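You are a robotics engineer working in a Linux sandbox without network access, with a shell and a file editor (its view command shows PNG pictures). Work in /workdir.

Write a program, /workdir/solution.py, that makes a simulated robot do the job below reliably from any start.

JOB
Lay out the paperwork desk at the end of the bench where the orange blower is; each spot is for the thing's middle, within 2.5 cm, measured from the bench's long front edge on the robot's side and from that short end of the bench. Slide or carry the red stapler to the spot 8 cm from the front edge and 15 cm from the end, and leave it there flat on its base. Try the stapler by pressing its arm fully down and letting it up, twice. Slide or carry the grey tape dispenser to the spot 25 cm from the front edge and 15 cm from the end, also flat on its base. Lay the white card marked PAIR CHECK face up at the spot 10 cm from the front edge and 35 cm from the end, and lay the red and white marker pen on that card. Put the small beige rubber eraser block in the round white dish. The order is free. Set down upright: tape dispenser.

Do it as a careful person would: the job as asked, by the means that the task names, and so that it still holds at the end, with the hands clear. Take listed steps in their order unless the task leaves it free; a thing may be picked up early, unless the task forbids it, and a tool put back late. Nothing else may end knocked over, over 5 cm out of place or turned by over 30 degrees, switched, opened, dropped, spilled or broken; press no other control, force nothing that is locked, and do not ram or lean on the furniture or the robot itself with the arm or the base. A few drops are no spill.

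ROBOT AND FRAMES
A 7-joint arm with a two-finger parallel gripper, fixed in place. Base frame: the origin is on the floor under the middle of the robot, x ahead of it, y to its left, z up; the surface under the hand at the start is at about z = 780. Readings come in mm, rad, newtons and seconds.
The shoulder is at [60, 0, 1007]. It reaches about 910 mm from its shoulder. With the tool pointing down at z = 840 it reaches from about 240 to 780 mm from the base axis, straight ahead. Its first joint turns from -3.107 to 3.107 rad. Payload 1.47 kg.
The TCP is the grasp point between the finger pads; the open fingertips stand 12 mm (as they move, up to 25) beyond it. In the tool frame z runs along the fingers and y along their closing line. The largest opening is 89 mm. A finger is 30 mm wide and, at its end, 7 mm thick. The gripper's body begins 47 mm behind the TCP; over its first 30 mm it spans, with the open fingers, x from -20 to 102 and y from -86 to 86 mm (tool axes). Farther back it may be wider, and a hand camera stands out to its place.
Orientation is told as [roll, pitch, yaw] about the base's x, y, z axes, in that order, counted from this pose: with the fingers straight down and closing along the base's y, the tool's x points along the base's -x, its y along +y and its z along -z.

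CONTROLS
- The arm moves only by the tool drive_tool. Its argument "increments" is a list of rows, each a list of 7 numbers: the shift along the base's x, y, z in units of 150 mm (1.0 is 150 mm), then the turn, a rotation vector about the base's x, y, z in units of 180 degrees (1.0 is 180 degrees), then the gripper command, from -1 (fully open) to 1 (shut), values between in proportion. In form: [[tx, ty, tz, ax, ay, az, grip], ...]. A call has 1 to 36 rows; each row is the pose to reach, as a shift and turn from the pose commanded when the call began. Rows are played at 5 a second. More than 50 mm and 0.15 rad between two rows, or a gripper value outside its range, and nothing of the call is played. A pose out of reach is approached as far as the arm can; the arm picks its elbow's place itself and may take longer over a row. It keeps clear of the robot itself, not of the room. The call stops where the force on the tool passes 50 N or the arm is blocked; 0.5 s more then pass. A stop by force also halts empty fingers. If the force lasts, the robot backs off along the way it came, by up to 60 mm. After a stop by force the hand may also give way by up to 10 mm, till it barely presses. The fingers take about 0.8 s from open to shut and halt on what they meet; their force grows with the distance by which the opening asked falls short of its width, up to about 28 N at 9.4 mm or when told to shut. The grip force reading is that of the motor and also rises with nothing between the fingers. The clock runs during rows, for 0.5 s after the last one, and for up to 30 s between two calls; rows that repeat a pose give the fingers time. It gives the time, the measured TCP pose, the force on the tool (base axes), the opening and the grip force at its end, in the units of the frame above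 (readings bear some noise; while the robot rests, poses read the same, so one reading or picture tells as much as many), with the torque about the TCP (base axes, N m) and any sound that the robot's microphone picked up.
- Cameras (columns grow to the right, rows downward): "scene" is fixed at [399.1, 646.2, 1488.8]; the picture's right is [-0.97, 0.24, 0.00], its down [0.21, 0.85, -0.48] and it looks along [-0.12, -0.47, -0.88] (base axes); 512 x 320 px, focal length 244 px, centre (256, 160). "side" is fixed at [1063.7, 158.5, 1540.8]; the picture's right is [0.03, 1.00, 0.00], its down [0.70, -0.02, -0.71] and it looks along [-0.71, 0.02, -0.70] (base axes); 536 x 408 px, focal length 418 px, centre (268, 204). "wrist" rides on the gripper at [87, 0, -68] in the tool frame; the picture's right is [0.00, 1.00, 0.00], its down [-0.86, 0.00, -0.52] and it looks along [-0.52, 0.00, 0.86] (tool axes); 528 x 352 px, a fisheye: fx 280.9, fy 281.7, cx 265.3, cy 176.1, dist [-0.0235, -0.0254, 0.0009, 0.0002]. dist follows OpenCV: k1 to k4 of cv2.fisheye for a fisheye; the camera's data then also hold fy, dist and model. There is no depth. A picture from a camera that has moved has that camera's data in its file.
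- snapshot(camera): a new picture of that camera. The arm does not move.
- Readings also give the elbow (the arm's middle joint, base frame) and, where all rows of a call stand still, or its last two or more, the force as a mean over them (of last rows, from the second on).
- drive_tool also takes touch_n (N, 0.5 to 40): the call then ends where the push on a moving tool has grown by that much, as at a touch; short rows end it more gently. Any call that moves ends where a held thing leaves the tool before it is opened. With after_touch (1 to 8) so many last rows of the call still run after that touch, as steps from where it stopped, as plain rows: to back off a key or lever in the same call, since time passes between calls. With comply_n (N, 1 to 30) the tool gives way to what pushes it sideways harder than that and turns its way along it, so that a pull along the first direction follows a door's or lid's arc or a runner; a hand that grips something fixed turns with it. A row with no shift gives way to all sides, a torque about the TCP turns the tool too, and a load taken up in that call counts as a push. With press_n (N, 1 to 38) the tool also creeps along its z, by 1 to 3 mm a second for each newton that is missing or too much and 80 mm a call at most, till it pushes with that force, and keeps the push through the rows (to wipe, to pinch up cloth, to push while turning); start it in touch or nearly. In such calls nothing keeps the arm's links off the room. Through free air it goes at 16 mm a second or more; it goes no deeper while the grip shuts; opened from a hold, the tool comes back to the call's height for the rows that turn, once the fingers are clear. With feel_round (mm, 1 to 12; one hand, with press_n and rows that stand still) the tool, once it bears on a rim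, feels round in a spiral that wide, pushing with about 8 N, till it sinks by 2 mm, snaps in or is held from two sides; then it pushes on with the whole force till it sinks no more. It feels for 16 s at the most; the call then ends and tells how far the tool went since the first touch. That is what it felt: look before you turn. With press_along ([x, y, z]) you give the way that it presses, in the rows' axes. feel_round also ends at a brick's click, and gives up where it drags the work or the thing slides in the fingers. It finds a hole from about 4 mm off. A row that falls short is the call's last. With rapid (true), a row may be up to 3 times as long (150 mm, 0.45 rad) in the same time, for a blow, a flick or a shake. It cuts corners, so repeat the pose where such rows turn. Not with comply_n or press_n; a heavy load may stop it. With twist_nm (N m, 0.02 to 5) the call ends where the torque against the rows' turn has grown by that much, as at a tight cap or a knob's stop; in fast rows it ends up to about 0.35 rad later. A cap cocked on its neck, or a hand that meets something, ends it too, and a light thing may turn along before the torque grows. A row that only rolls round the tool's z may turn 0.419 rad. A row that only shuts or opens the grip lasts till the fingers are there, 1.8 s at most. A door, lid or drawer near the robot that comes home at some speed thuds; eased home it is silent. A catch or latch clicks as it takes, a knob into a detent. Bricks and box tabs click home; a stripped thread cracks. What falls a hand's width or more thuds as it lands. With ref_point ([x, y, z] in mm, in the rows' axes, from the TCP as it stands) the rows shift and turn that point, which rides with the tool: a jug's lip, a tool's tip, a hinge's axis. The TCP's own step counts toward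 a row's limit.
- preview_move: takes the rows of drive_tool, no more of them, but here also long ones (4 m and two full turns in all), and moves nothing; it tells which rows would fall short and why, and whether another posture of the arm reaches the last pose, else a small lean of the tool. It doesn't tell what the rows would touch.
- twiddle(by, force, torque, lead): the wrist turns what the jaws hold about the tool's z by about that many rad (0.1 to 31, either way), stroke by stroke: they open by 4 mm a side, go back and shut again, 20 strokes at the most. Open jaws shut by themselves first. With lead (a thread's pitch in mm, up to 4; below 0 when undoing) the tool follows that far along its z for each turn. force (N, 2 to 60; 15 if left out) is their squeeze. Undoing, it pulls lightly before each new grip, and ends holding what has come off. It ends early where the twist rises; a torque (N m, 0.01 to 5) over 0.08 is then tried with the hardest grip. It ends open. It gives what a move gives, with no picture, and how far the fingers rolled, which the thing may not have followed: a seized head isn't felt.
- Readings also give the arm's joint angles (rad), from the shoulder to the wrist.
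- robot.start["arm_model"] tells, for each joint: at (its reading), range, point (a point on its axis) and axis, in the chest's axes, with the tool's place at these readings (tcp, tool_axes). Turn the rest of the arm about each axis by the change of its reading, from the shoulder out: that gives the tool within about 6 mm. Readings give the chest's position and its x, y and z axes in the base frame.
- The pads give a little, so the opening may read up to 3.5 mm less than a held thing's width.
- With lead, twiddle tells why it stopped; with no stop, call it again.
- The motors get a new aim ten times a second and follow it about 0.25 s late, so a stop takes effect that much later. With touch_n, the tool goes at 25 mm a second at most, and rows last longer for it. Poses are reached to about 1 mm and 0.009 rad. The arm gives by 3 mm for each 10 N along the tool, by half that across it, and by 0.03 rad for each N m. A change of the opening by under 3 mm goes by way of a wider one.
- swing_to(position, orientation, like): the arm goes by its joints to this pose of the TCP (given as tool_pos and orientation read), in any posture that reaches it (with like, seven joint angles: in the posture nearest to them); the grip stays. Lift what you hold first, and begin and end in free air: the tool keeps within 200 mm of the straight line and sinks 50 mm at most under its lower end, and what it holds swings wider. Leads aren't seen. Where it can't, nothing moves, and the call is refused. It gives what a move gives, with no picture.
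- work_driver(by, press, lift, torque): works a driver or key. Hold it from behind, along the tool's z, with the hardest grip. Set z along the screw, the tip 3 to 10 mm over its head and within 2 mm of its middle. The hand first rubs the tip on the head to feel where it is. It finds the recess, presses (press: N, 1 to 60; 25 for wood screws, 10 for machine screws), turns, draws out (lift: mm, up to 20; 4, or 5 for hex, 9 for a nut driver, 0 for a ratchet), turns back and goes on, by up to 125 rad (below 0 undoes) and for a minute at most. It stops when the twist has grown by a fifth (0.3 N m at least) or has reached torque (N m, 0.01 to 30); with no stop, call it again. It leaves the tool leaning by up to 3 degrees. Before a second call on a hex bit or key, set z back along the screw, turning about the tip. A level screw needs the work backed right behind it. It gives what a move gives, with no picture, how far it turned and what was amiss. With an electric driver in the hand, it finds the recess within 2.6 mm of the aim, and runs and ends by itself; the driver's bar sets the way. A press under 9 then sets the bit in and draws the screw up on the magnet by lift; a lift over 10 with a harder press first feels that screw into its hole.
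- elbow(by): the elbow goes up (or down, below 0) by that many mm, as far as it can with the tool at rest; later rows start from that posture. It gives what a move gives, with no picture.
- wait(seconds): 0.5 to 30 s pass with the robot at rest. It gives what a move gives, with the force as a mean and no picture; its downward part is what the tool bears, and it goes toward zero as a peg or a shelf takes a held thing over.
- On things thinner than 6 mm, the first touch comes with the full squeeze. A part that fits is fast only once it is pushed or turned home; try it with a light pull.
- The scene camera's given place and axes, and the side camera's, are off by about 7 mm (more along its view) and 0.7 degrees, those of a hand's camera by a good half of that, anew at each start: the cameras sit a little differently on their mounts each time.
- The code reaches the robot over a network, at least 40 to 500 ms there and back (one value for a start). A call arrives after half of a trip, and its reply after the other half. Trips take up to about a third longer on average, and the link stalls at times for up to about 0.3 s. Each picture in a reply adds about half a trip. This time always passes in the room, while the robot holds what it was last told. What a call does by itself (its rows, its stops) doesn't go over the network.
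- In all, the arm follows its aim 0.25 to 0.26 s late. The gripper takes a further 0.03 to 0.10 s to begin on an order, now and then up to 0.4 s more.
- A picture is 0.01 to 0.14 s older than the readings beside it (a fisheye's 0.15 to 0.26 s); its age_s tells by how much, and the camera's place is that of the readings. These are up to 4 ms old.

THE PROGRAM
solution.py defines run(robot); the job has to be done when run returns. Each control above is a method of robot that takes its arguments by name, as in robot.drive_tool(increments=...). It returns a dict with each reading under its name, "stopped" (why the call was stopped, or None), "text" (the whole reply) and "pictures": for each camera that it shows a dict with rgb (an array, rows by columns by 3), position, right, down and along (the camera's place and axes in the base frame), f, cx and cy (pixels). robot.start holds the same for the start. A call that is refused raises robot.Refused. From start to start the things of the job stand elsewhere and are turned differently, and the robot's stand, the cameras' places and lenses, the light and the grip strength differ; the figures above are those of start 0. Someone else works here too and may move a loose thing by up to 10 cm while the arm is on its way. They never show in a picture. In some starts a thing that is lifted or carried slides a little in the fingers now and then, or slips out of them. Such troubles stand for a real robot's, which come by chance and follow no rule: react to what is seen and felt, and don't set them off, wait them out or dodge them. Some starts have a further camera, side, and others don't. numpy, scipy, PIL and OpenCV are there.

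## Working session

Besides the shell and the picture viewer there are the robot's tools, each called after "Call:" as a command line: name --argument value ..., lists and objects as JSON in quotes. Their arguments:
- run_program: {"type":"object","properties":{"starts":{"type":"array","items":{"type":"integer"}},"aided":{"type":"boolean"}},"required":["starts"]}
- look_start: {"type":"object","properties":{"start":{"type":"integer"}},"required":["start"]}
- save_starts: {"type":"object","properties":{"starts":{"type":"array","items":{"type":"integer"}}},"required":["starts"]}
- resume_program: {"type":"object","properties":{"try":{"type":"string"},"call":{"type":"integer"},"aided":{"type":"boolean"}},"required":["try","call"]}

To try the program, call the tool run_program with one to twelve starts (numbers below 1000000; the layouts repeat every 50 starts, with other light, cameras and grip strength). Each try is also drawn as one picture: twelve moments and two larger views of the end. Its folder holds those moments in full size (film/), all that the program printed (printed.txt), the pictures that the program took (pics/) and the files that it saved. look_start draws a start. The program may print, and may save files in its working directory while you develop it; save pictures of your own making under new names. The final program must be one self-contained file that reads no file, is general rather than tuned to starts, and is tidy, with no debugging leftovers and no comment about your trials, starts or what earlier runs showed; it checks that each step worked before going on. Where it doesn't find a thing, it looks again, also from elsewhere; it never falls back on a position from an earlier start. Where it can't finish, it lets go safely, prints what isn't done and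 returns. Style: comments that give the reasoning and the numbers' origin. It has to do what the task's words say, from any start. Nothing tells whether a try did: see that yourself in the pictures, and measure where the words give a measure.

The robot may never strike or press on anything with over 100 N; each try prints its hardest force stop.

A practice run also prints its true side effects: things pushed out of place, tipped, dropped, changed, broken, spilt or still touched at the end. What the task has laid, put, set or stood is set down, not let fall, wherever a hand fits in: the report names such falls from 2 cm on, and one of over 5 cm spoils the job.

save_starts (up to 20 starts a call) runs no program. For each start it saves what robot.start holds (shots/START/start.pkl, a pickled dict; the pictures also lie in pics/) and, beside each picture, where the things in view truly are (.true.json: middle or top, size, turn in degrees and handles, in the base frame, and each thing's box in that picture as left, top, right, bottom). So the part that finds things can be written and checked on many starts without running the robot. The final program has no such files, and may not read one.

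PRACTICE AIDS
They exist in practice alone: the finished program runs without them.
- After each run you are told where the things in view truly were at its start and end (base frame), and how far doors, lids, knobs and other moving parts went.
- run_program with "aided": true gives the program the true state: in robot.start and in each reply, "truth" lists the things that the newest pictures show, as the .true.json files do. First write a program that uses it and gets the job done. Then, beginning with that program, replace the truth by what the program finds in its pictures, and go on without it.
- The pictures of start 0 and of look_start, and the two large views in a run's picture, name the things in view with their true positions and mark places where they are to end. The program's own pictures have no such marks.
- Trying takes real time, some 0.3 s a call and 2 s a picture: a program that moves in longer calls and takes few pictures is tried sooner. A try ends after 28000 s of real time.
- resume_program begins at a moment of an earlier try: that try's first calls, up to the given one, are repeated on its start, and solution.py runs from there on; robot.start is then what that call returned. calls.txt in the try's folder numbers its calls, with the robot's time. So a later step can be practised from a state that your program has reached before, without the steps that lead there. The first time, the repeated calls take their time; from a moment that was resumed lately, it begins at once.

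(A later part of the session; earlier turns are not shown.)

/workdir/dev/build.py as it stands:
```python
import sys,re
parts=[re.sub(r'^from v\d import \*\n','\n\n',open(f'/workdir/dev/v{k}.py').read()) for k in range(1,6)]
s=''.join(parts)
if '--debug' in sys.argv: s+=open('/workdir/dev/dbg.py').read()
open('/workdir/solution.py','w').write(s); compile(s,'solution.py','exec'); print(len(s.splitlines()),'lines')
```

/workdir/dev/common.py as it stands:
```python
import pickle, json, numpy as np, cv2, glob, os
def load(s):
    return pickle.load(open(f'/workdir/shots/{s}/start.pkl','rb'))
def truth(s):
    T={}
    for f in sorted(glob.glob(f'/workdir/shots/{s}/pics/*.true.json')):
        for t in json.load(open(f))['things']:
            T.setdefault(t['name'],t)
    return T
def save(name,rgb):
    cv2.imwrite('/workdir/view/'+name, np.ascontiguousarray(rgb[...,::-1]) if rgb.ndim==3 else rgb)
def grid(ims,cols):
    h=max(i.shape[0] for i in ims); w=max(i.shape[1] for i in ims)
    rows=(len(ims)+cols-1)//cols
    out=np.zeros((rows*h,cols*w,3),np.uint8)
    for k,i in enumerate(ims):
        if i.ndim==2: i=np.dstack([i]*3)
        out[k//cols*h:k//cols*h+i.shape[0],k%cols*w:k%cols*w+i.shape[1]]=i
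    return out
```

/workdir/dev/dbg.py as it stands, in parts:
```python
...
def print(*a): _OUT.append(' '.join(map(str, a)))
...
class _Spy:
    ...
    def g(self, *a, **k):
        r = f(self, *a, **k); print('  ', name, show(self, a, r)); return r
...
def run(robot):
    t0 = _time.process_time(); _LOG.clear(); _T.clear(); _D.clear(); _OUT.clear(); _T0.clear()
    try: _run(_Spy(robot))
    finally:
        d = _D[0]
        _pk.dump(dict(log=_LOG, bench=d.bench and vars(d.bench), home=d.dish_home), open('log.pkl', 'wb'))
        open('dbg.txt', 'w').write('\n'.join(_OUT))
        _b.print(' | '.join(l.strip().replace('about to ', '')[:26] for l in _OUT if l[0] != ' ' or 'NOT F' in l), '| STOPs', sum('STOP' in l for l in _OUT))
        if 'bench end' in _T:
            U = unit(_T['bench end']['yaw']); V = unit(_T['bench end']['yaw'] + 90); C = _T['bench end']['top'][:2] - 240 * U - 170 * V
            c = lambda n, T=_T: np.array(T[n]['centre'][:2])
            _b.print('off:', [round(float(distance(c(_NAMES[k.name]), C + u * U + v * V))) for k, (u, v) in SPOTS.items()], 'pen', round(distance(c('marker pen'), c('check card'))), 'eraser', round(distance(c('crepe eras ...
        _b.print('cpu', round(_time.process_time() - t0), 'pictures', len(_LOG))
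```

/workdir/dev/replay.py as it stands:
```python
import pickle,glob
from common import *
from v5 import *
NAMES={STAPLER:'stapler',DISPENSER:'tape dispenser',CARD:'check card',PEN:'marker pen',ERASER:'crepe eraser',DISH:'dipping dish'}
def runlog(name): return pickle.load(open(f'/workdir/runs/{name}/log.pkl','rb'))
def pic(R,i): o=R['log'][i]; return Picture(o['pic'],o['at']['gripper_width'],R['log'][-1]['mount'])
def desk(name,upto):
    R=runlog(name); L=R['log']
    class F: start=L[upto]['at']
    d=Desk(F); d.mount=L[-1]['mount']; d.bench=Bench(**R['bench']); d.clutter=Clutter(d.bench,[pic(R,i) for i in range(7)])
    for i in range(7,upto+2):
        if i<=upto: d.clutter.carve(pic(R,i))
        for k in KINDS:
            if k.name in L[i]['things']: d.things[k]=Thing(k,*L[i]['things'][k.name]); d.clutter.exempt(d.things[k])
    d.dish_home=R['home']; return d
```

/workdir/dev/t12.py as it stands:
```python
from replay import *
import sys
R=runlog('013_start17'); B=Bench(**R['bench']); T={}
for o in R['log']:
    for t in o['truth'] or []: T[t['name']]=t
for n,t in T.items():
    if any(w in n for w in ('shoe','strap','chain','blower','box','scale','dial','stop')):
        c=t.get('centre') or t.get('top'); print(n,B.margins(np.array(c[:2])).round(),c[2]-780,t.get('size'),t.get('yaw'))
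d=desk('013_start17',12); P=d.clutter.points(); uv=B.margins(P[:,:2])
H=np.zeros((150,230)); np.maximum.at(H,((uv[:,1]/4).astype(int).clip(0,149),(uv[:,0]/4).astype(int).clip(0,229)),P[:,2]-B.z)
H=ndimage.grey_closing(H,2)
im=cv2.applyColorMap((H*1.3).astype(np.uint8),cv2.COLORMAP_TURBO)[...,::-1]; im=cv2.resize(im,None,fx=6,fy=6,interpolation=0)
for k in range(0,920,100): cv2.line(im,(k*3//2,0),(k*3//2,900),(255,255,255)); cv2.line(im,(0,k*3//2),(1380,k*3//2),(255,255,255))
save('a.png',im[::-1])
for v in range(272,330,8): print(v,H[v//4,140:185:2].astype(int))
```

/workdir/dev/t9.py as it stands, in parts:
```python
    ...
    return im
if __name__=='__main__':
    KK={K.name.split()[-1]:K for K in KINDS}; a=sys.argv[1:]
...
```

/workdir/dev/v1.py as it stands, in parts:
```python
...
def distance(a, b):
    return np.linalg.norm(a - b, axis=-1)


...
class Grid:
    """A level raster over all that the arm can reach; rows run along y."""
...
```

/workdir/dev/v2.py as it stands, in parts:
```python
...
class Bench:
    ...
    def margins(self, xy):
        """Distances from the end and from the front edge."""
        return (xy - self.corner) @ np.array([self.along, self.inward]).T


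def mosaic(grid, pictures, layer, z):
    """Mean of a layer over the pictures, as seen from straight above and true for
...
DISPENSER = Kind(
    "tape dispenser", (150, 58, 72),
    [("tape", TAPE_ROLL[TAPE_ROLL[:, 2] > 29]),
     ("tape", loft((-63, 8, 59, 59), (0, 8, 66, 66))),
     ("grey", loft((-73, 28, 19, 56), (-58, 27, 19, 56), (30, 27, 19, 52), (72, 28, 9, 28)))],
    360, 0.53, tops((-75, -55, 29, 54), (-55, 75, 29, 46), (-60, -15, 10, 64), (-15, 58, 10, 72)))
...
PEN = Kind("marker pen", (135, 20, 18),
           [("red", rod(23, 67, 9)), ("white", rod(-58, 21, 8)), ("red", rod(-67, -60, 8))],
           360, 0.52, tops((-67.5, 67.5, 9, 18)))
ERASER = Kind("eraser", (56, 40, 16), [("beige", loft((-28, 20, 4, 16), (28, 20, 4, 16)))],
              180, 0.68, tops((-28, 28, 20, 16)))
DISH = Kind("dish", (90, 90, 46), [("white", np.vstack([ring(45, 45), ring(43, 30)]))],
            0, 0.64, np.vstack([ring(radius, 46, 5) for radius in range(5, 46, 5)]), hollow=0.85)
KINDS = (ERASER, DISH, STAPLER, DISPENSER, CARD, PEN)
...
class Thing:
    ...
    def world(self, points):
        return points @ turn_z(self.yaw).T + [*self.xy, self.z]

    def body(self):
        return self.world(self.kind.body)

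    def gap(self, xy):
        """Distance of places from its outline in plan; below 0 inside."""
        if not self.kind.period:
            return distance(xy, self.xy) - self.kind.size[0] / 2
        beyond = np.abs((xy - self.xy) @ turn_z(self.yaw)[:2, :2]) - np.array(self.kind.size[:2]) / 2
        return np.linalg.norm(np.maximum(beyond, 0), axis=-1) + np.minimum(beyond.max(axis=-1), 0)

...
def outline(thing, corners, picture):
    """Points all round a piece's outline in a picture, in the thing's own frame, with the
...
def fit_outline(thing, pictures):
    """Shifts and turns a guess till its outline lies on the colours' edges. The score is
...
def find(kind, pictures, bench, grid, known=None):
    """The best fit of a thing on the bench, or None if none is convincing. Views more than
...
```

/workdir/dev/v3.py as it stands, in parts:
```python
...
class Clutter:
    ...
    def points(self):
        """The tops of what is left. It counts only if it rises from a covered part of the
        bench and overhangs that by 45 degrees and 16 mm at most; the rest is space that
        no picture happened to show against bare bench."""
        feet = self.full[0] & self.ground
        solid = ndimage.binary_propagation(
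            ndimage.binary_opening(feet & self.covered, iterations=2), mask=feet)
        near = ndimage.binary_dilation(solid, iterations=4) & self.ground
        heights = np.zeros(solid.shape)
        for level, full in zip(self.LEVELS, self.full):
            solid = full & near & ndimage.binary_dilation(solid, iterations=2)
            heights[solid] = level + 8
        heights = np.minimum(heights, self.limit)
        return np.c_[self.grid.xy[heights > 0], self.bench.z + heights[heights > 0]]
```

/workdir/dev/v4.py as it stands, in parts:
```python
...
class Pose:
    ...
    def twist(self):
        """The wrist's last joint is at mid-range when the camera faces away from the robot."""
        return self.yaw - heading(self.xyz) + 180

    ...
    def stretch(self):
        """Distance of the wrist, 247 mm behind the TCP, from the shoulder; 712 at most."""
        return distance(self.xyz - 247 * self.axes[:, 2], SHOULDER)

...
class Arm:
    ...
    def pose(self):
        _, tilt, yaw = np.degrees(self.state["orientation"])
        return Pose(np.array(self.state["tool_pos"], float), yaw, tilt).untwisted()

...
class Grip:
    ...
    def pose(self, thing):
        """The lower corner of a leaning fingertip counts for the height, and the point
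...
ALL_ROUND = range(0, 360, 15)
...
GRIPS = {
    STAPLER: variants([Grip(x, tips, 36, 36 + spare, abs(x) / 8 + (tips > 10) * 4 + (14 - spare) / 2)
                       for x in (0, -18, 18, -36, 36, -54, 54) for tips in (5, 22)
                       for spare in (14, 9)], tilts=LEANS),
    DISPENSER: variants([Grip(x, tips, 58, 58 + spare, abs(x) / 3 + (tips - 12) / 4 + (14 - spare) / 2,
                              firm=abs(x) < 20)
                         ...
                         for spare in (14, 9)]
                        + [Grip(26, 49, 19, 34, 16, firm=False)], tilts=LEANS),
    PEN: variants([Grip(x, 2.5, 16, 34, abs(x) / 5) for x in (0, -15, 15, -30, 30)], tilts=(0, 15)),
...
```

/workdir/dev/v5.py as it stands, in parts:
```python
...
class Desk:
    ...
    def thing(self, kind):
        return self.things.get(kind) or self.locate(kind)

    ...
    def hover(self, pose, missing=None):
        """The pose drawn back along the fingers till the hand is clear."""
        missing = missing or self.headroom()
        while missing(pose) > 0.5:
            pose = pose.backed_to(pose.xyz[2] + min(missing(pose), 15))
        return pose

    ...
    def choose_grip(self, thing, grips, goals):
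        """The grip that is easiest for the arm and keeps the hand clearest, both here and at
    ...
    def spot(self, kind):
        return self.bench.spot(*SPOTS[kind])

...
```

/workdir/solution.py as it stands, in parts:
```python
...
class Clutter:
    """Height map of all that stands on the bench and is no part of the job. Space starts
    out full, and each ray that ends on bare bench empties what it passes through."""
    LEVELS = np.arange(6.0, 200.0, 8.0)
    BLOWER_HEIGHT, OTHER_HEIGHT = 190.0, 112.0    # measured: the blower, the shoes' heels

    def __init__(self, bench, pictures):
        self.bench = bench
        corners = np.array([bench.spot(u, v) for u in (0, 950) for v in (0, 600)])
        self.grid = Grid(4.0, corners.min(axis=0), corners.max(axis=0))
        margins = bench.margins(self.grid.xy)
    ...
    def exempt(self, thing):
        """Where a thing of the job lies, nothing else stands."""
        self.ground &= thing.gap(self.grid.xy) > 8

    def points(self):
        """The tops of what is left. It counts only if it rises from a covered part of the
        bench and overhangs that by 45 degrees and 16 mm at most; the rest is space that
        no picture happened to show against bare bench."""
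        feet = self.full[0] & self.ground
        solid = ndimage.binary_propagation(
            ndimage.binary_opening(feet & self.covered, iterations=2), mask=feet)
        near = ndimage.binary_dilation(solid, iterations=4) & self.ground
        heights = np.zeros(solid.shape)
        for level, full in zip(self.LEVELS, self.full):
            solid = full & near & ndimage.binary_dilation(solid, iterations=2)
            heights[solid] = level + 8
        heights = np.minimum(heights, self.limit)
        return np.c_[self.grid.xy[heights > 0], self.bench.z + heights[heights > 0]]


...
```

View /workdir/view/a.png

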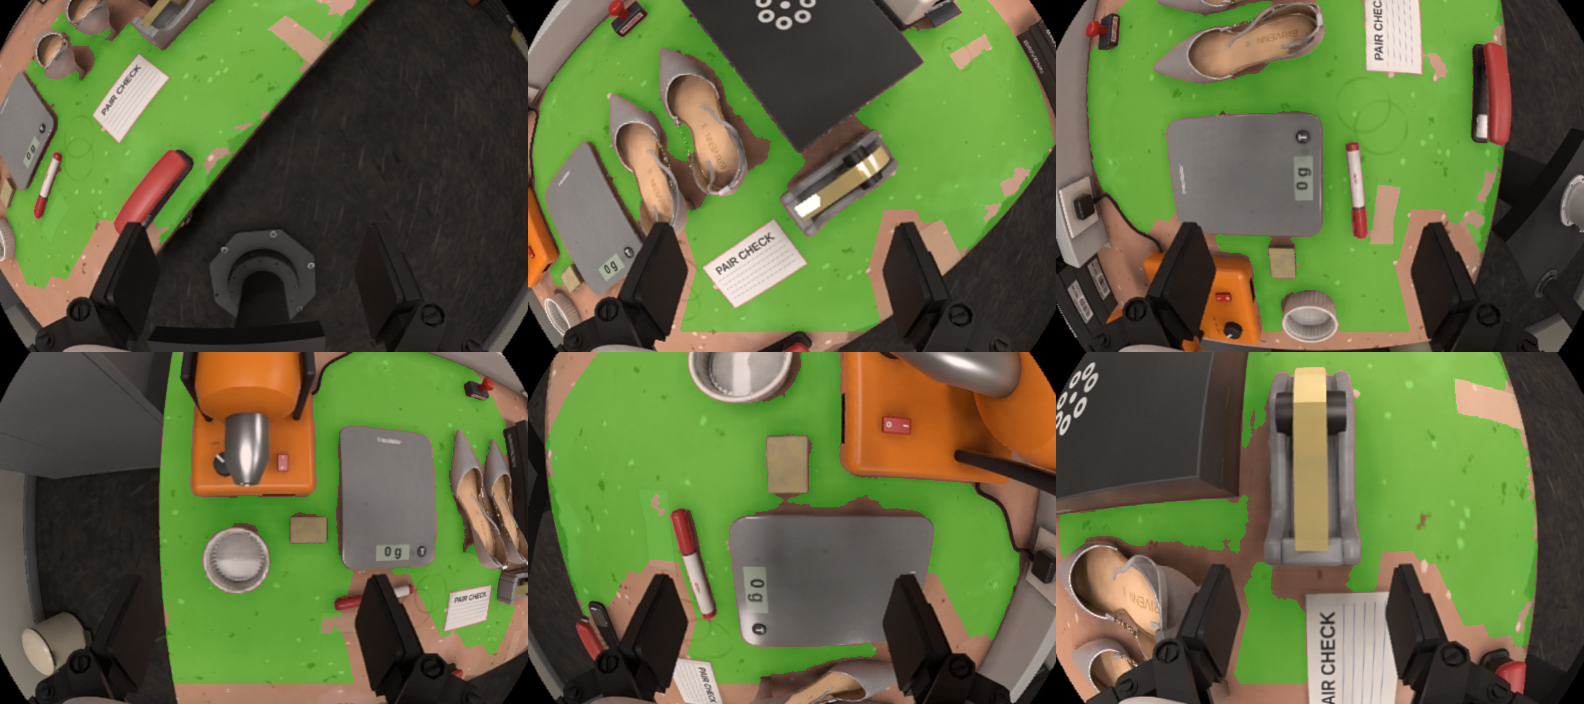

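```bash
cd /workdir/dev; sed -i 's/near = ndimage.binary_dilation(solid, iterations=4) \& self.ground/near = ndimage.binary_dilation(solid, iterations=9) \& self.ground/; s/by 45 degrees and 16 mm at most/by 45 degrees and 36 mm at most/' v3.py
sed -i 's/Grip(26, 49, 19, 34, 16, firm=False)/Grip(28, 57, 19, 34, 6, firm=False)/' v4.py
cat > t11.py <<'E'
from replay import *
import time
for run,i in (('013_start17',7),('013_start20',7),('013_start21',7)):
  for cap in (0,1):
    d=desk(run,i); B=d.bench; e=d.things[ERASER]
    if cap:
        m=B.margins(d.clutter.grid.xy); d.clutter.limit[(m[...,0]>270)&(m[...,0]<465)]=24
    goals=lambda:[Thing(ERASER,d.things[DISH].xy,y,B.z+14) for y in ALL_ROUND]
    for K,G in ((ERASER,goals),(PEN,None),(DISPENSER,lambda:[Thing(DISPENSER,B.spot(150,150),y,B.z) for y in (-45,135)])):
        t=d.things[K]; g,gap=d.choose_grip(t,GRIPS[K],G); p=g.pose(t); h=d.hover(p)
        print(run,cap,K.name,B.margins(t.xy).round(),'x',g.x,'y',g.y,'tips',g.tips,'w',g.width,'tilt',g.tilt,'firm',g.firm,'gap %.1f twist %.0f hover %.0f stretch %.0f'%(gap,p.twist(),h.xyz[2]-B.z,h.stretch()))
E
python t11.py; python t12.py | tail -8
```

```text
013_start17 0 eraser [231. 350.] x 0 y 0.0 tips 3 w 40 tilt 12 firm True gap -8.5 twist 89 hover 195 stretch 691
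013_start17 0 marker pen [344. 242.] x 30 y 0.0 tips 2.5 w 16 tilt 15 firm True gap -0.7 twist -77 hover 160 stretch 565
013_start17 0 tape dispenser [735. 225.] x 28 y 0.0 tips 57 w 19 tilt 12 firm False gap -5.0 twist -49 hover 165 stretch 688
013_start17 1 eraser [231. 350.] x -16 y 0.0 tips 3 w 40 tilt 12 firm False gap 5.5 twist 90 hover 160 stretch 682
013_start17 1 marker pen [344. 242.] x 0 y 0.0 tips 2.5 w 16 tilt 0 firm True gap 14.0 twist 106 hover 160 stretch 580
013_start17 1 tape dispenser [735. 225.] x 28 y 0.0 tips 57 w 19 tilt 12 firm False gap -5.0 twist -49 hover 165 stretch 688
013_start20 0 eraser [167. 358.] x 0 y 0 tips 3 w 56 tilt 48 firm False gap 3.7 twist 8 hover 160 stretch 348
013_start20 0 marker pen [305. 238.] x -30 y 0.0 tips 2.5 w 16 tilt 15 firm True gap 14.5 twist -91 hover 160 stretch 592
013_start20 0 tape dispenser [693. 183.] x 14 y 0.0 tips 12 w 58 tilt 12 firm True gap 12.8 twist -47 hover 160 stretch 646
013_start20 1 eraser [167. 358.] x 0 y 0 tips 3 w 56 tilt 48 firm False gap 3.7 twist 8 hover 160 stretch 348
013_start20 1 marker pen [305. 238.] x 0 y 0.0 tips 2.5 w 16 tilt 0 firm True gap 20.2 twist 93 hover 160 stretch 577
013_start20 1 tape dispenser [693. 183.] x 14 y 0.0 tips 12 w 58 tilt 12 firm True gap 12.8 twist -47 hover 160 stretch 646
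013_start21 0 eraser [175. 326.] x 0 y 0.0 tips 3 w 40 tilt -12 firm True gap 3.6 twist -142 hover 160 stretch 558
013_start21 0 marker pen [350. 231.] x 30 y 0.0 tips 2.5 w 16 tilt 15 firm True gap -0.5 twist 104 hover 160 stretch 551
013_start21 0 tape dispenser [685. 127.] x 28 y 0.0 tips 57 w 19 tilt 0 firm False gap 14.0 twist -43 hover 160 stretch 596
013_start21 1 eraser [175. 326.] x 0 y 0.0 tips 3 w 40 tilt -12 firm True gap 3.6 twist -142 hover 160 stretch 558
013_start21 1 marker pen [350. 231.] x 0 y 0.0 tips 2.5 w 16 tilt 0 firm True gap 21.1 twist -80 hover 160 stretch 524
013_start21 1 tape dispenser [685. 127.] x 28 y 0.0 tips 57 w 19 tilt 0 firm False gap 14.0 twist -43 hover 160 stretch 596
304 [112 112 112   0   0   0   0   0 112 112 112 112 112  94   0   0   0   0
 112 112 112 112 112]
312 [112 112 112 112 112 112 112 112 112 112 112 112 112  86   0   0   0   0
 112 112 112 112 112]
320 [112 112 112 112 112 112 112 112 112 112 112 112 112  78   0   0   0   0
 112 112 112 112 112]
328 [112 112 112 112 112 112 112 112 112 112 112 112 112  86   0   0   0   0
 112 112 112 112 112]
```

```bash
cd /workdir/dev; cat > v3.py <<'E'
from v2 import *
# ----------------------------------------------------------------- obstacles


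class Clutter:
    """Height map of all that stands on the bench and is no part of the job. Space starts
    out full, and each ray that ends on bare bench empties what it passes through."""
    LEVELS = np.arange(6.0, 200.0, 8.0)
    # No such ray passes low over the middle of a thing, so its height is capped by its
    # looks. These are the things' heights with 4 mm added; the shoes stand for the rest.
    BLOWER, SHOES, SHOE_BOX, SCALE = 190.0, 112.0, 92.0, 23.0

    def __init__(self, bench, pictures):
        self.bench = bench
        corners = np.array([bench.spot(u, v) for u in (0, 950) for v in (0, 600)])
        self.grid = Grid(4.0, corners.min(axis=0), corners.max(axis=0))
        margins = bench.margins(self.grid.xy)
        self.ground = (margins.min(axis=-1) > 12) & (margins < (950, 600)).all(axis=-1)
        self.full = np.repeat(self.ground[None], len(self.LEVELS), axis=0)
        for picture in pictures:
            self.carve(picture)
        # Worn patches and scraps of tape are never "bare", but still near the bench's colour.
        colour, seen = mosaic(self.grid, pictures, "bench", bench.z)
        self.covered = (colour < 0.3) & seen
        self.caps = self._caps(pictures)

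    def _caps(self, pictures):
        def coloured(layer, level):
            colour, seen = mosaic(self.grid, pictures, layer, self.bench.z + level)
            return (colour > 0.5) & seen & self.ground

        def away_from(mask):
            return ndimage.distance_transform_edt(~mask) * self.grid.step

        blower = ndimage.binary_opening(coloured("orange", 50), iterations=3)
        caps = np.where(away_from(blower) < 60, self.BLOWER, self.SHOES)
        # Only the scale and the box are grey over more than 110 mm both ways, and only over
        # the scale can the space have been emptied to under 80 mm.
        grey = ndimage.binary_fill_holes(coloured("grey", self.SCALE))
        cores, count = ndimage.label(away_from(~grey) > 55)
        heights = self.full.sum(axis=0) * 8
        for core in range(1, count + 1):
            away = away_from(cores == core)
            low = np.median(heights[away < 55]) < 80
            caps[away < 82] = self.SCALE if low else self.SHOE_BOX
        return caps

    def carve(self, picture):
        for level, full in zip(self.LEVELS, self.full):
            xy = self.grid.xy[full]
            pixels = picture.pixels(np.c_[xy, np.full(len(xy), self.bench.z + level)])
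            bare = ndimage.map_coordinates(picture.layers["bare"], pixels.T[::-1], order=0)
            full[full] = bare < 0.5

    def exempt(self, thing):
        """Where a thing of the job lies, nothing else stands."""
        self.ground &= thing.gap(self.grid.xy) > 8

    def points(self):
        """The tops of what is left. It counts only if it rises from a covered part of the
        bench and overhangs that by 45 degrees and 36 mm at most, as the shoes' heels do; the
        rest is space that no picture happened to show against bare bench."""
        feet = self.full[0] & self.ground
        solid = ndimage.binary_propagation(
            ndimage.binary_opening(feet & self.covered, iterations=2), mask=feet)
        near = ndimage.distance_transform_edt(~solid) * self.grid.step <= 36
        heights = np.zeros(solid.shape)
        for level, full in zip(self.LEVELS, self.full):
            solid = full & near & self.ground & ndimage.binary_dilation(solid, iterations=2)
            heights[solid] = level + 8
        heights = np.minimum(heights, self.caps)
        return np.c_[self.grid.xy[heights > 0], self.bench.z + heights[heights > 0]]
E
cat > t14.py <<'E'
from replay import *
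import sys
def hmap(d):
    B=d.bench; P=d.clutter.points(); uv=B.margins(P[:,:2])
    H=np.zeros((150,230)); np.maximum.at(H,((uv[:,1]/4).astype(int).clip(0,149),(uv[:,0]/4).astype(int).clip(0,229)),P[:,2]-B.z)
    H=ndimage.grey_closing(H,2)
    im=cv2.applyColorMap((H*1.3).astype(np.uint8),cv2.COLORMAP_TURBO)[...,::-1]; im=cv2.resize(im,None,fx=2,fy=2,interpolation=0)
    for k in range(0,920,100): cv2.line(im,(k//2,0),(k//2,300),(128,128,128)); cv2.line(im,(0,k//2),(460,k//2),(128,128,128))
    return im[::-1]
save('a.png',grid([hmap(desk(n.split('/')[-1],6)) for a in sys.argv[1:] for n in sorted(glob.glob('/workdir/runs/'+a))],3))
E
python t14.py '013*' 010_start11 010_start14 010_start19; sed -i 's/for cap in (0,1)/for cap in (0,)/' t11.py; python t11.py
```

```text
013_start17 0 eraser [231. 350.] x -16 y 0.0 tips 3 w 40 tilt 12 firm False gap 4.2 twist 90 hover 160 stretch 682
013_start17 0 marker pen [344. 242.] x 30 y 0.0 tips 2.5 w 16 tilt 15 firm True gap -0.7 twist -77 hover 160 stretch 565
013_start17 0 tape dispenser [735. 225.] x 28 y 0.0 tips 57 w 19 tilt 12 firm False gap 5.2 twist -49 hover 165 stretch 688
013_start20 0 eraser [167. 358.] x 0 y 0 tips 3 w 56 tilt 48 firm False gap 3.7 twist 8 hover 160 stretch 348
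013_start20 0 marker pen [305. 238.] x -30 y 0.0 tips 2.5 w 16 tilt 15 firm True gap 14.5 twist -91 hover 160 stretch 592
013_start20 0 tape dispenser [693. 183.] x 14 y 0.0 tips 12 w 58 tilt 12 firm True gap 12.8 twist -47 hover 160 stretch 646
013_start21 0 eraser [175. 326.] x 0 y 0.0 tips 3 w 40 tilt -12 firm True gap 3.6 twist -142 hover 160 stretch 558
013_start21 0 marker pen [350. 231.] x 30 y 0.0 tips 2.5 w 16 tilt 15 firm True gap -0.9 twist 104 hover 160 stretch 551
013_start21 0 tape dispenser [685. 127.] x 28 y 0.0 tips 57 w 19 tilt 0 firm False gap 14.0 twist -43 hover 160 stretch 596
```

View /workdir/view/a.png

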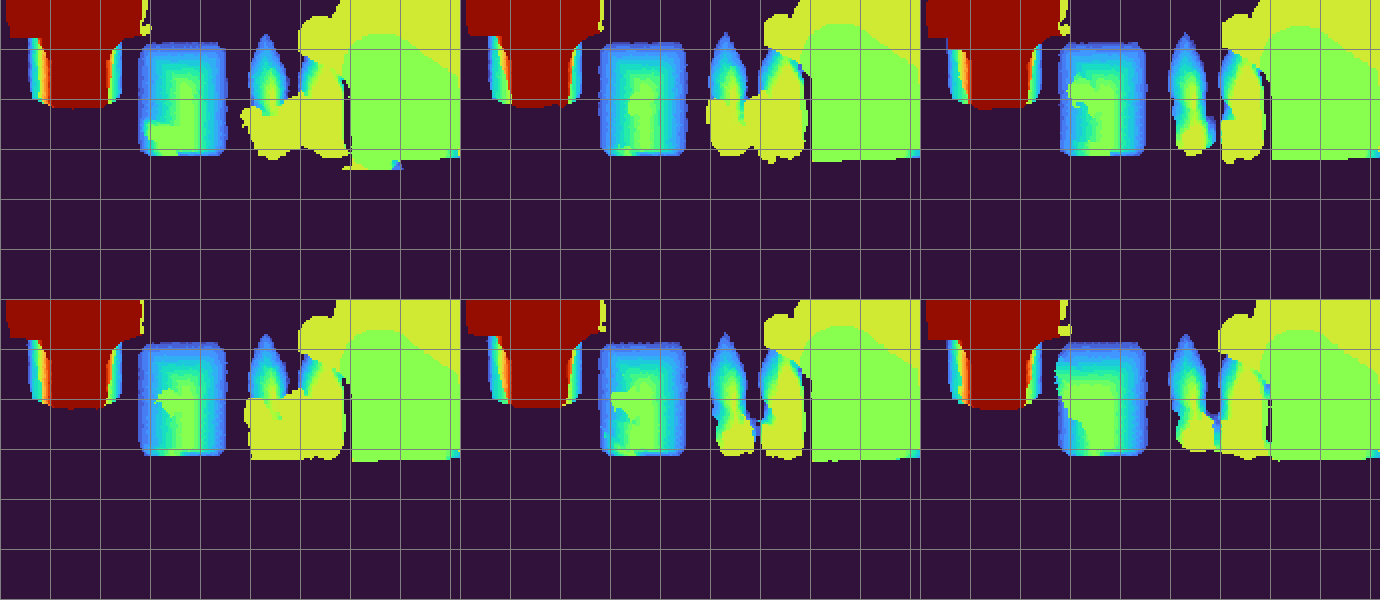

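```bash
cd /workdir/dev; python - <<'E'
s=open('v3.py').read()
s=s.replace("heights = self.full.sum(axis=0) * 8","heights = self.full.cumprod(axis=0).sum(axis=0) * 8")
s=s.replace("low = np.median(heights[away < 55]) < 80","print(np.percentile(heights[away < 55],[10,25,50]))\n            low = np.percentile(heights[away < 55], 25) < 80")
open('v3.py','w').write(s)
E
python t14.py '013*' 010_start11 010_start14 010_start19 009_start0
```

```text
[200. 200. 200.]
[24. 40. 56.]
[200. 200. 200.]
[24. 32. 48.]
[200. 200. 200.]
[24. 32. 48.]
[200. 200. 200.]
[24. 32. 48.]
[200. 200. 200.]
[24. 32. 56.]
[200. 200. 200.]
[24. 40. 56.]
[200. 200. 200.]
[24. 32. 48.]
```

```bash
cd /workdir/dev; python - <<'E'
s=open('v3.py').read()
s=s.replace("print(np.percentile(heights[away < 55],[10,25,50]))\n            low = np.percentile(heights[away < 55], 25) < 80","low = np.median(heights[away < 55]) < 80")
open('v3.py','w').write(s)
E
python t11.py; python build.py --debug
```

```text
013_start17 0 eraser [231. 350.] x -16 y 0.0 tips 3 w 40 tilt 12 firm False gap 5.5 twist 90 hover 160 stretch 682
013_start17 0 marker pen [344. 242.] x 0 y 0.0 tips 2.5 w 16 tilt 0 firm True gap 14.0 twist 106 hover 160 stretch 580
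013_start17 0 tape dispenser [735. 225.] x 28 y 0.0 tips 57 w 19 tilt 12 firm False gap 5.2 twist -49 hover 165 stretch 688
013_start20 0 eraser [167. 358.] x 0 y 0 tips 3 w 56 tilt 48 firm False gap 3.7 twist 8 hover 160 stretch 348
013_start20 0 marker pen [305. 238.] x 0 y 0.0 tips 2.5 w 16 tilt 0 firm True gap 20.2 twist 93 hover 160 stretch 577
013_start20 0 tape dispenser [693. 183.] x 14 y 0.0 tips 12 w 58 tilt 12 firm True gap 12.8 twist -47 hover 160 stretch 646
013_start21 0 eraser [175. 326.] x 0 y 0.0 tips 3 w 40 tilt -12 firm True gap 3.6 twist -142 hover 160 stretch 558
013_start21 0 marker pen [350. 231.] x 0 y 0.0 tips 2.5 w 16 tilt 0 firm True gap 22.1 twist -80 hover 160 stretch 524
013_start21 0 tape dispenser [685. 127.] x 28 y 0.0 tips 57 w 19 tilt 0 firm False gap 14.0 twist -43 hover 160 stretch 596
1603 lines
```

Call:
run_program --starts '[71,67,15,22]' --aided true

```text
start 71: the program ran to its end; ended at 453 s after 204 calls; force stops 0; side effects: none; picture: runs/014_start71/film.png
truly, at the start (base frame, mm): stapler middle [566.0, -54.0, 796.0], turned -45.0 degrees; bench end top [325.0, 340.0, 780.0], turned -45.0 degrees; stapler arm middle [567.0, -55.0, 821.0], turned to -0.0 degrees (shut 0.0, open 9.0); tape dispenser middle [609.0, -6.0, 816.0], turned -45.0 degrees; check card middle [600.0, 125.0, 781.0], turned -45.0 degrees; marker pen middle [445.0, 304.0, 789.0], turned -45.0 degrees; crepe eraser middle [391.0, 497.0, 788.0], turned -90.0 degrees; dip dish top [247.0, 524.0, 788.0], turned 39.0 degrees; short end of the ankle strap middle [693.0, 173.0, 866.0]; ankle strap middle [678.0, 238.0, 843.0]; parcel scale tare button middle [554.0, 314.0, 799.0], slid to -0.0 (shut 0.0, open 2.0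)
truly, at the end (base frame, mm): stapler middle [195.0, 341.0, 796.0], turned -45.0 degrees; bench end top [325.0, 340.0, 780.0], turned -45.0 degrees; stapler arm middle [196.0, 340.0, 821.0], turned to -0.0 degrees (shut 0.0, open 9.0); tape dispenser middle [318.0, 453.0, 816.0], turned 75.0 degrees; check card middle [353.0, 216.0, 781.0], turned -48.0 degrees; marker pen middle [352.0, 217.0, 791.0], turned -48.0 degrees; crepe eraser middle [248.0, 525.0, 796.0], turned -30.0 degrees; dip dish top [247.0, 524.0, 788.0], turned 39.0 degrees; dipping dish middle [247.0, 524.0, 803.0], turned 39.0 degrees; heat dial middle [426.0, 617.0, 840.0], turned to -45.0 degrees (shut -45.0, open 45.0); blower switch middle [480.0, 566.0, 836.0], turned to -12.0 degrees (shut -12.0, open 12.0); blower head middle [514.0, 656.0, 945.0], turned to -0.0 degrees (shut -30.0, open 25.0); hot-air blower middle [491.0, 633.0, 872.0], turned -45.0 degrees; parcel scale middle [576.0, 414.0, 789.0], turned -45.0 degrees; parcel scale tare button middle [554.0, 314.0, 799.0], slid to -0.0 (shut 0.0, open 2.0)
truly, parts that move: stapler arm turns from 0 (shut) to 9 (open) degrees: -0 at the start, -0 to 9 on the way, -0 at the end; parcel scale tare button slides from 0 (shut) to 2 (open) mm: -0 at the start, -0 to -0 on the way, -0 at the end; heat dial turns from -45 (shut) to 45 (open) degrees: -45 at the start, -45 to -45 on the way, -45 at the end; blower switch turns from -12 (shut) to 12 (open) degrees: -12 at the start, -12 to -12 on the way, -12 at the end; blower head turns from -30 (shut) to 25 (open) degrees: -0 at the start, -0 to -0 on the way, -0 at the end; silver left shoe ankle chain turns from -70 (shut) to 70 (open) degrees: 0 at the start, 0 to 0 on the way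, 0 at the end; silver right shoe ankle chain turns from -70 (shut) to 70 (open) degrees: 0 at the start, 0 to 0 on the way, 0 at the end
put the eraser in the dish | NOT FOUND[9] dish | stand the tape dispenser o | stand the tape dispenser o | stand the stapler on its s | press the stapler twice | lay the card on its spot | lay the card on its spot | lay the card on its spot | lay the pen on the card | stand the stapler on its s | the desk is laid out | STOPs 0
off: [3, 7, 3] pen 1 eraser 1 dish 0
cpu 34 pictures 53

start 67: the program ran to its end; ended at 586 s after 218 calls; force stops 0; side effects: none; picture: runs/014_start67/film.png
truly, at the start (base frame, mm): stapler middle [455.0, 115.0, 796.0], turned -45.0 degrees; bench end top [360.0, 375.0, 780.0], turned -45.0 degrees; stapler arm middle [456.0, 114.0, 821.0], turned to -0.0 degrees (shut 0.0, open 9.0); tape dispenser middle [750.0, 64.0, 816.0], turned -45.0 degrees; check card middle [611.0, 159.0, 781.0], turned -45.0 degrees; marker pen middle [484.0, 354.0, 789.0], turned 143.0 degrees; crepe eraser middle [481.0, 509.0, 788.0], turned -45.0 degrees; dip dish top [379.0, 554.0, 788.0], turned 23.0 degrees; dipping dish middle [379.0, 554.0, 803.0], turned 23.0 degrees; heat dial middle [461.0, 653.0, 840.0], turned to -45.0 degrees (shut -45.0, open 45.0)
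truly, at the end (base frame, mm): stapler middle [472.0, 89.0, 796.0], turned -45.0 degrees; bench end top [360.0, 375.0, 780.0], turned -45.0 degrees; stapler arm middle [473.0, 88.0, 821.0], turned to -0.0 degrees (shut 0.0, open 9.0); tape dispenser middle [750.0, 64.0, 816.0], turned -45.0 degrees; check card middle [611.0, 159.0, 781.0], turned -45.0 degrees; marker pen middle [484.0, 354.0, 789.0], turned 143.0 degrees; crepe eraser middle [380.0, 554.0, 796.0], turned -90.0 degrees; dip dish top [380.0, 554.0, 788.0], turned 23.0 degrees; dipping dish middle [380.0, 554.0, 803.0], turned 23.0 degrees; blower switch middle [516.0, 601.0, 836.0], turned to -12.0 degrees (shut -12.0, open 12.0); heat dial middle [461.0, 653.0, 840.0], turned to -45.0 degrees (shut -45.0, open 45.0); parcel scale tare button middle [590.0, 350.0, 799.0], slid to -0.0 (shut 0.0, open 2.0); parcel scale middle [611.0, 449.0, 789.0], turned -45.0 degrees; blower head middle [550.0, 691.0, 945.0], turned to -0.0 degrees (shut -30.0, open 25.0); hot-air blower middle [527.0, 668.0, 872.0], turned -45.0 degrees
truly, parts that move: stapler arm turns from 0 (shut) to 9 (open) degrees: -0 at the start, -0 to 9 on the way, -0 at the end; heat dial turns from -45 (shut) to 45 (open) degrees: -45 at the start, -45 to -45 on the way, -45 at the end; parcel scale tare button slides from 0 (shut) to 2 (open) mm: -0 at the start, -0 to -0 on the way, -0 at the end; silver left shoe ankle chain turns from -70 (shut) to 70 (open) degrees: 0 at the start, 0 to 0 on the way, 0 at the end; silver right shoe ankle chain turns from -70 (shut) to 70 (open) degrees: 0 at the start, 0 to 0 on the way, 0 at the end; blower head turns from -30 (shut) to 25 (open) degrees: -0 at the start, -0 to -0 on the way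, -0 at the end; blower switch turns from -12 (shut) to 12 (open) degrees: -12 at the start, -12 to -12 on the way, -12 at the end; top drawer slides from 0 (shut) to 315 (open) mm: 0 at the start, 0 to 0 on the way, 0 at the end
e dispens | NOT FOUND[17] tape dispens | NOT FOUND[18] tape dispens | the tape dispenser is nowh | stand the stapler on its s | NOT FOUND[19] tape dispens | NOT FOUND[20] tape dispens | NOT FOUND[21] tape dispens | NOT FOUND[22] tape dispens | NOT FOUND[23] tape dispens | the tape dispenser is nowh | press the stapler twice | lay the card on its spot | lay the card on its spot | NOT FOUND[30] tape dispens | NOT FOUND[31] tape dispens | NOT FOUND[32] tape dispens | NOT FOUND[33] tape dispens | NOT FOUND[34] tape dispens | the tape dispenser is nowh | lay the pen on the card | the pen has to wait for th | NOT FOUND[38] tape dispens | NOT FOUND[39] tape dispens | NOT FOUND[40] tape dispens | NOT FOUND[41] tape dispens | NOT FOUND[42] tape dispens | the tape dispenser is nowh | NOT FOUND[43] tape dispens | NOT FOUND[44] tape dispens | NOT FOUND[45] tape dispens | NOT FOUND[46] tape dispens | NOT FOUND[47] tape dispens | the tape dispenser is nowh | stand the stapler on its s | NOT FOUND[48] tape dispens | NOT FOUND[49] tape dispens | NOT FOUND[50] tape dispens | NOT FOUND[51] tape dispens | NOT FOUND[52] tape dispens | the tape dispenser is nowh | lay the card on its spot | NOT FOUND[53] tape dispens | NOT FOUND[54] tape dispens | NOT FOUND[55] tape dispens | NOT FOUND[56] tape dispens | NOT FOUND[57] tape dispens | the tape dispenser is nowh | lay the pen on the card | the pen has to wait for th | NOT FOUND[61] tape dispens | NOT FOUND[62] tape dispens | NOT FOUND[63] tape dispens | NOT FOUND[64] tape dispens | NOT FOUND[65] tape dispens | the tape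 dispenser is nowh | NOT FOUND[66] tape dispens | NOT FOUND[67] tape dispens | NOT FOUND[68] tape dispens | NOT FOUND[69] tape dispens | NOT FOUND[70] tape dispens | the tape dispenser is nowh | stand the stapler on its s | NOT FOUND[71] tape dispens | NOT FOUND[72] tape dispens | NOT FOUND[73] tape dispens | NOT FOUND[74] tape dispens | NOT FOUND[75] tape dispens | the tape dispenser is nowh | lay the card on its spot | NOT FOUND[76] tape dispens | NOT FOUND[77] tape dispens | NOT FOUND[78] tape dispens | NOT FOUND[79] tape dispens | NOT FOUND[80] tape dispens | the tape dispenser is nowh | lay the pen on the card | the pen has to wait for th | NOT FOUND[84] tape dispens | NOT FOUND[85] tape dispens | NOT FOUND[86] tape dispens | NOT FOUND[87] tape dispens | NOT FOUND[88] tape dispens | the tape dispenser is nowh | not done: stand the tape d | STOPs 0
off: [373, 586, 240] pen 233 eraser 0 dish 1
cpu 65 pictures 89

start 15: the program ran to its end; ended at 322 s after 131 calls; force stops 0; side effects: none; picture: runs/014_start15/film.png
truly, at the start (base frame, mm): stapler middle [509.0, 3.0, 796.0], turned -45.0 degrees; bench end top [325.0, 339.0, 780.0], turned -45.0 degrees; stapler arm middle [510.0, 2.0, 821.0], turned to -0.0 degrees (shut 0.0, open 9.0); tape dispenser middle [547.0, 77.0, 816.0], turned -45.0 degrees; check card middle [621.0, 126.0, 781.0], turned -45.0 degrees; marker pen middle [470.0, 303.0, 789.0], turned 148.0 degrees; crepe eraser middle [282.0, 511.0, 788.0], turned -53.0 degrees; dip dish top [325.0, 594.0, 788.0], turned -45.0 degrees; blower switch middle [480.0, 565.0, 836.0], turned to -12.0 degrees (shut -12.0, open 12.0); parcel scale tare button middle [554.0, 314.0, 799.0], slid to -0.0 (shut 0.0, open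 2.0); blower head middle [514.0, 656.0, 945.0], turned to -0.0 degrees (shut -30.0, open 25.0); heat dial middle [426.0, 617.0, 840.0], turned to -45.0 degrees (shut -45.0, open 45.0); dipping dish middle [325.0, 594.0, 803.0], turned -45.0 degrees; short end of the ankle strap middle [629.0, 234.0, 866.0]; parcel scale middle [576.0, 414.0, 789.0], turned -45.0 degrees
truly, at the end (base frame, mm): stapler middle [200.0, 340.0, 796.0], turned -46.0 degrees; bench end top [325.0, 339.0, 780.0], turned -45.0 degrees; stapler arm middle [201.0, 339.0, 821.0], turned to -0.0 degrees (shut 0.0, open 9.0); tape dispenser middle [317.0, 465.0, 816.0], turned -45.0 degrees; check card middle [621.0, 126.0, 781.0], turned -45.0 degrees; marker pen middle [470.0, 303.0, 789.0], turned 148.0 degrees; crepe eraser middle [326.0, 594.0, 796.0], turned 165.0 degrees; dip dish top [325.0, 594.0, 788.0], turned -45.0 degrees; dipping dish middle [325.0, 594.0, 803.0], turned -45.0 degrees; heat dial middle [426.0, 617.0, 840.0], turned to -45.0 degrees (shut -45.0, open 45.0); blower head middle [514.0, 656.0, 945.0], turned to -0.0 degrees (shut -30.0, open 25.0); blower switch middle [480.0, 565.0, 836.0], turned to -12.0 degrees (shut -12.0, open 12.0); hot-air blower middle [491.0, 633.0, 872.0], turned -45.0 degrees; blower fan middle [552.0, 694.0, 945.0], turned to 0.0 degrees (shut 0.0, open 360.0); parcel scale middle [576.0, 414.0, 789.0], turned -45.0 degrees; parcel scale tare button middle [554.0, 314.0, 799.0], slid to -0.0 (shut 0.0, open 2.0)
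truly, parts that move: stapler arm turns from 0 (shut) to 9 (open) degrees: -0 at the start, -0 to 9 on the way, -0 at the end; blower switch turns from -12 (shut) to 12 (open) degrees: -12 at the start, -12 to -12 on the way, -12 at the end; parcel scale tare button slides from 0 (shut) to 2 (open) mm: -0 at the start, -0 to -0 on the way, -0 at the end; blower head turns from -30 (shut) to 25 (open) degrees: -0 at the start, -0 to -0 on the way, -0 at the end; heat dial turns from -45 (shut) to 45 (open) degrees: -45 at the start, -45 to -45 on the way, -45 at the end; silver left shoe ankle chain turns from -70 (shut) to 70 (open) degrees: 0 at the start, 0 to 0 on the way, 0 at the end; silver right shoe ankle chain turns from -70 (shut) to 70 (open) degrees: 0 at the start, 0 to 0 on the way, 0 at the end; blower fan turns from 0 (shut) to 360 (open) degrees: 0 at the start, 0 to 0 on the way, 0 at the end
put the eraser in the dish | stand the tape dispenser o | stand the stapler on its s | press the stapler twice | lay the card on its spot | there is no room for the h | lay the pen on the card | the pen has to wait for th | lay the card on its spot | there is no room for the h | lay the pen on the card | the pen has to wait for th | lay the card on its spot | there is no room for the h | lay the pen on the card | the pen has to wait for th | not done: lay the card on  | STOPs 0
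off: [2, 6, 281] pen 233 eraser 1 dish 0
cpu 26 pictures 41

start 22: the program ran to its end; ended at 398 s after 172 calls; force stops 0; side effects: none; picture: runs/014_start22/film.png
truly, at the start (base frame, mm): stapler middle [510.0, -44.0, 796.0], turned -45.0 degrees; bench end top [361.0, 304.0, 780.0], turned -45.0 degrees; stapler arm middle [511.0, -45.0, 821.0], turned to -0.0 degrees (shut 0.0, open 9.0); tape dispenser middle [596.0, 18.0, 816.0], turned -45.0 degrees; check card middle [513.0, 152.0, 781.0], turned -45.0 degrees; marker pen middle [433.0, 272.0, 789.0], turned -57.0 degrees; crepe eraser middle [395.0, 494.0, 788.0], turned -164.0 degrees; dip dish top [300.0, 442.0, 788.0], turned -52.0 degrees; dipping dish middle [300.0, 442.0, 803.0], turned -52.0 degrees; heat dial middle [462.0, 582.0, 840.0], turned to -45.0 degrees (shut -45.0, open 45.0); blower head middle [550.0, 621.0, 945.0], turned to -0.0 degrees (shut -30.0, open 25.0); blower switch middle [516.0, 530.0, 836.0], turned to -12.0 degrees (shut -12.0, open 12.0)
truly, at the end (base frame, mm): stapler middle [233.0, 304.0, 796.0], turned -45.0 degrees; bench end top [361.0, 304.0, 780.0], turned -45.0 degrees; stapler arm middle [234.0, 303.0, 821.0], turned to -0.0 degrees (shut 0.0, open 9.0); tape dispenser middle [358.0, 425.0, 816.0], turned 105.0 degrees; check card middle [391.0, 180.0, 781.0], turned -45.0 degrees; marker pen middle [391.0, 177.0, 791.0], turned -45.0 degrees; crepe eraser middle [268.0, 451.0, 796.0], turned -165.0 degrees; dip dish top [267.0, 451.0, 788.0], turned -52.0 degrees; dipping dish middle [267.0, 451.0, 803.0], turned -52.0 degrees; heat dial middle [462.0, 582.0, 840.0], turned to -45.0 degrees (shut -45.0, open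 45.0); blower switch middle [516.0, 530.0, 836.0], turned to -12.0 degrees (shut -12.0, open 12.0); blower head middle [550.0, 621.0, 945.0], turned to -0.0 degrees (shut -30.0, open 25.0); hot-air blower middle [527.0, 598.0, 872.0], turned -45.0 degrees; parcel scale tare button middle [590.0, 279.0, 799.0], slid to -0.0 (shut 0.0, open 2.0); parcel scale middle [611.0, 379.0, 789.0], turned -45.0 degrees
truly, parts that move: stapler arm turns from 0 (shut) to 9 (open) degrees: -0 at the start, -0 to 9 on the way, -0 at the end; heat dial turns from -45 (shut) to 45 (open) degrees: -45 at the start, -45 to -45 on the way, -45 at the end; blower head turns from -30 (shut) to 25 (open) degrees: -0 at the start, -0 to -0 on the way, -0 at the end; blower switch turns from -12 (shut) to 12 (open) degrees: -12 at the start, -12 to -12 on the way, -12 at the end; parcel scale tare button slides from 0 (shut) to 2 (open) mm: -0 at the start, -0 to -0 on the way, -0 at the end; silver right shoe ankle chain turns from -70 (shut) to 70 (open) degrees: 0 at the start, 0 to 0 on the way, 0 at the end; silver left shoe ankle chain turns from -70 (shut) to 70 (open) degrees: 0 at the start, 0 to 0 on the way, 0 at the end; top drawer slides from 0 (shut) to 315 (open) mm: 0 at the start, 0 to 0 on the way, 0 at the end
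put the eraser in the dish | NOT FOUND[8] eraser | NOT FOUND[9] eraser | NOT FOUND[10] eraser | stand the tape dispenser o | stand the stapler on its s | press the stapler twice | lay the card on its spot | lay the card on its spot | lay the pen on the card | the desk is laid out | STOPs 0
off: [1, 4, 4] pen 3 eraser 1 dish 34
cpu 24 pictures 44
```

```bash
cd /workdir/dev; python - <<'E'
s=open('dbg.py').read()
s=s.replace("""_b.print(' | '.join(l.strip().replace('about to ', '')[:26] for l in _OUT if l[0] != ' ' or 'NOT F' in l), '| STOPs', sum('STOP' in l for l in _OUT))""","""_b.print(' '.join(('NF%s%s' % (l[13:l.index(']')+1], l.split()[-1][:4]) if 'NOT F' in l else l.split()[4][:5] if l.startswith('about') else '<' + l[:60] + '>') for l in _OUT if l[0] != ' ' or 'NOT F' in l)[:500], '| STOPs', sum('STOP' in l for l in _OUT))""")
open('dbg.py','w').write(s)
E
cat > t15.py <<'E'
from replay import *
import sys
KK={K.name.split()[-1]:K for K in KINDS}
def crop(name,i,K):
    R=runlog(name); p=pic(R,i); B=Bench(**R['bench'])
    t=[t for o in R['log'][:i+1] for t in o['truth'] or [] if t['name']==NAMES[K]][-1]
    th=Thing(K,np.array(t['centre'][:2]),t['yaw'],B.z)
    c=p.pixels(th.world(np.array([[0,0,K.size[2]/2]])))[0]
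    S=115/np.abs(p.pixels(th.body())-c).max()
    M=np.array([[S,0,130-S*c[0]],[0,S,130-S*c[1]]]); W=lambda im:cv2.warpAffine(im,M,(260,260))
    layers=(list(dict.fromkeys(l for l,_ in K.parts))*3)[:3]
    a=W(p.data['rgb']); b=W((np.dstack([p.layers[l] for l in layers])*255).astype(np.uint8))
    for l,cs in K.parts:
        pts,_=outline(th,cs,p); q=(p.pixels(th.world(pts))@M[:,:2].T+M[:,2]).astype(np.int32)
        cv2.polylines(b,[q],True,(255,0,0),1)
    f=fit_outline(th,[p]); g=find(replace(K,sure=0),[p],B,Grid(3.0,th.xy-200,th.xy+200))
    cv2.putText(a,f'{i}: {f.score:.2f} {distance(f.xy,th.xy):.0f}'+(f' find {g.score:.2f} {distance(g.xy,th.xy):.0f}' if g else ''),(2,15),0,.5,(255,255,0))
    return np.vstack([a,b])
if __name__=='__main__':
    ims=[]
    for a in sys.argv[1:]:
        if '_' in a: name=a
        elif a in KK: K=KK[a]
        else: ims.append(crop(name,int(a),K))
    save('a.png',grid(ims,min(6,len(ims))))
E
python t15.py 014_start67 dispenser 3 15 014_start22 eraser 7 8 9 11; grep -n -A12 "about to lay the card" ../runs/014_start15/dbg.txt | head -8 | cut -c1-150; grep -n "fit.*stapler\|about" ../runs/014_start71/dbg.txt | tail -14 | cut -c1-150
```

```text
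102:about to lay the card on its spot
103-      #93 t238 drive r24 uv[602, 230] h160.9 rpy[0, 0, 165] w88.6 F[0.32, -0.24, 0.21] j3 0.2   
104-    fit[20] card [601, 228] yaw135 s1.00 err [-0.2 -0.8] -0 z1
105-there is no room for the hand at the card
106-about to lay the pen on the card
107-the pen has to wait for the card
108-      #95 t244 drive r23 uv[361, 203] h198.5 rpy[0, 30, -147] w88.6 F[-0.16, 0.15, -0.21] j3 0.3   
109-    fit[21] marker pen [371, 244] yaw147 s0.97 err [-0.3 -2.5] -1 z9
100:    fit[21] stapler [169, 134] yaw-26 s1.00 err [ 0.8 -1.8] -1 z16
104:    fit[22] stapler [169, 134] yaw-26 s1.00 err [ 0.9 -1.2] -1 z16
108:    fit[23] stapler [169, 133] yaw-26 s0.98 err [ 0.3 -1.8] -1 z16
126:    fit[24] stapler [169, 135] yaw-26 s1.00 err [ 0. -1.] -1 z16
127:about to lay the card on its spot
141:about to lay the card on its spot
156:about to lay the card on its spot
171:about to lay the pen on the card
194:    fit[40] stapler [169, 135] yaw-25 s1.00 err [ 0.1 -0.7] 0 z16
200:about to stand the stapler on its spot
203:    fit[44] stapler [168, 136] yaw-25 s0.99 err [-0.4  0.8] -0 z16
207:    fit[45] stapler [168, 136] yaw-25 s0.96 err [-0.7  0.8] -0 z16
218:    fit[46] stapler [149, 80] yaw-45 s1.00 err [0.3 0.2] -0 z16
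223:    fit[49] stapler [150, 79] yaw-45 s1.00 err [ 0.5 -0.7] -0 z16
```

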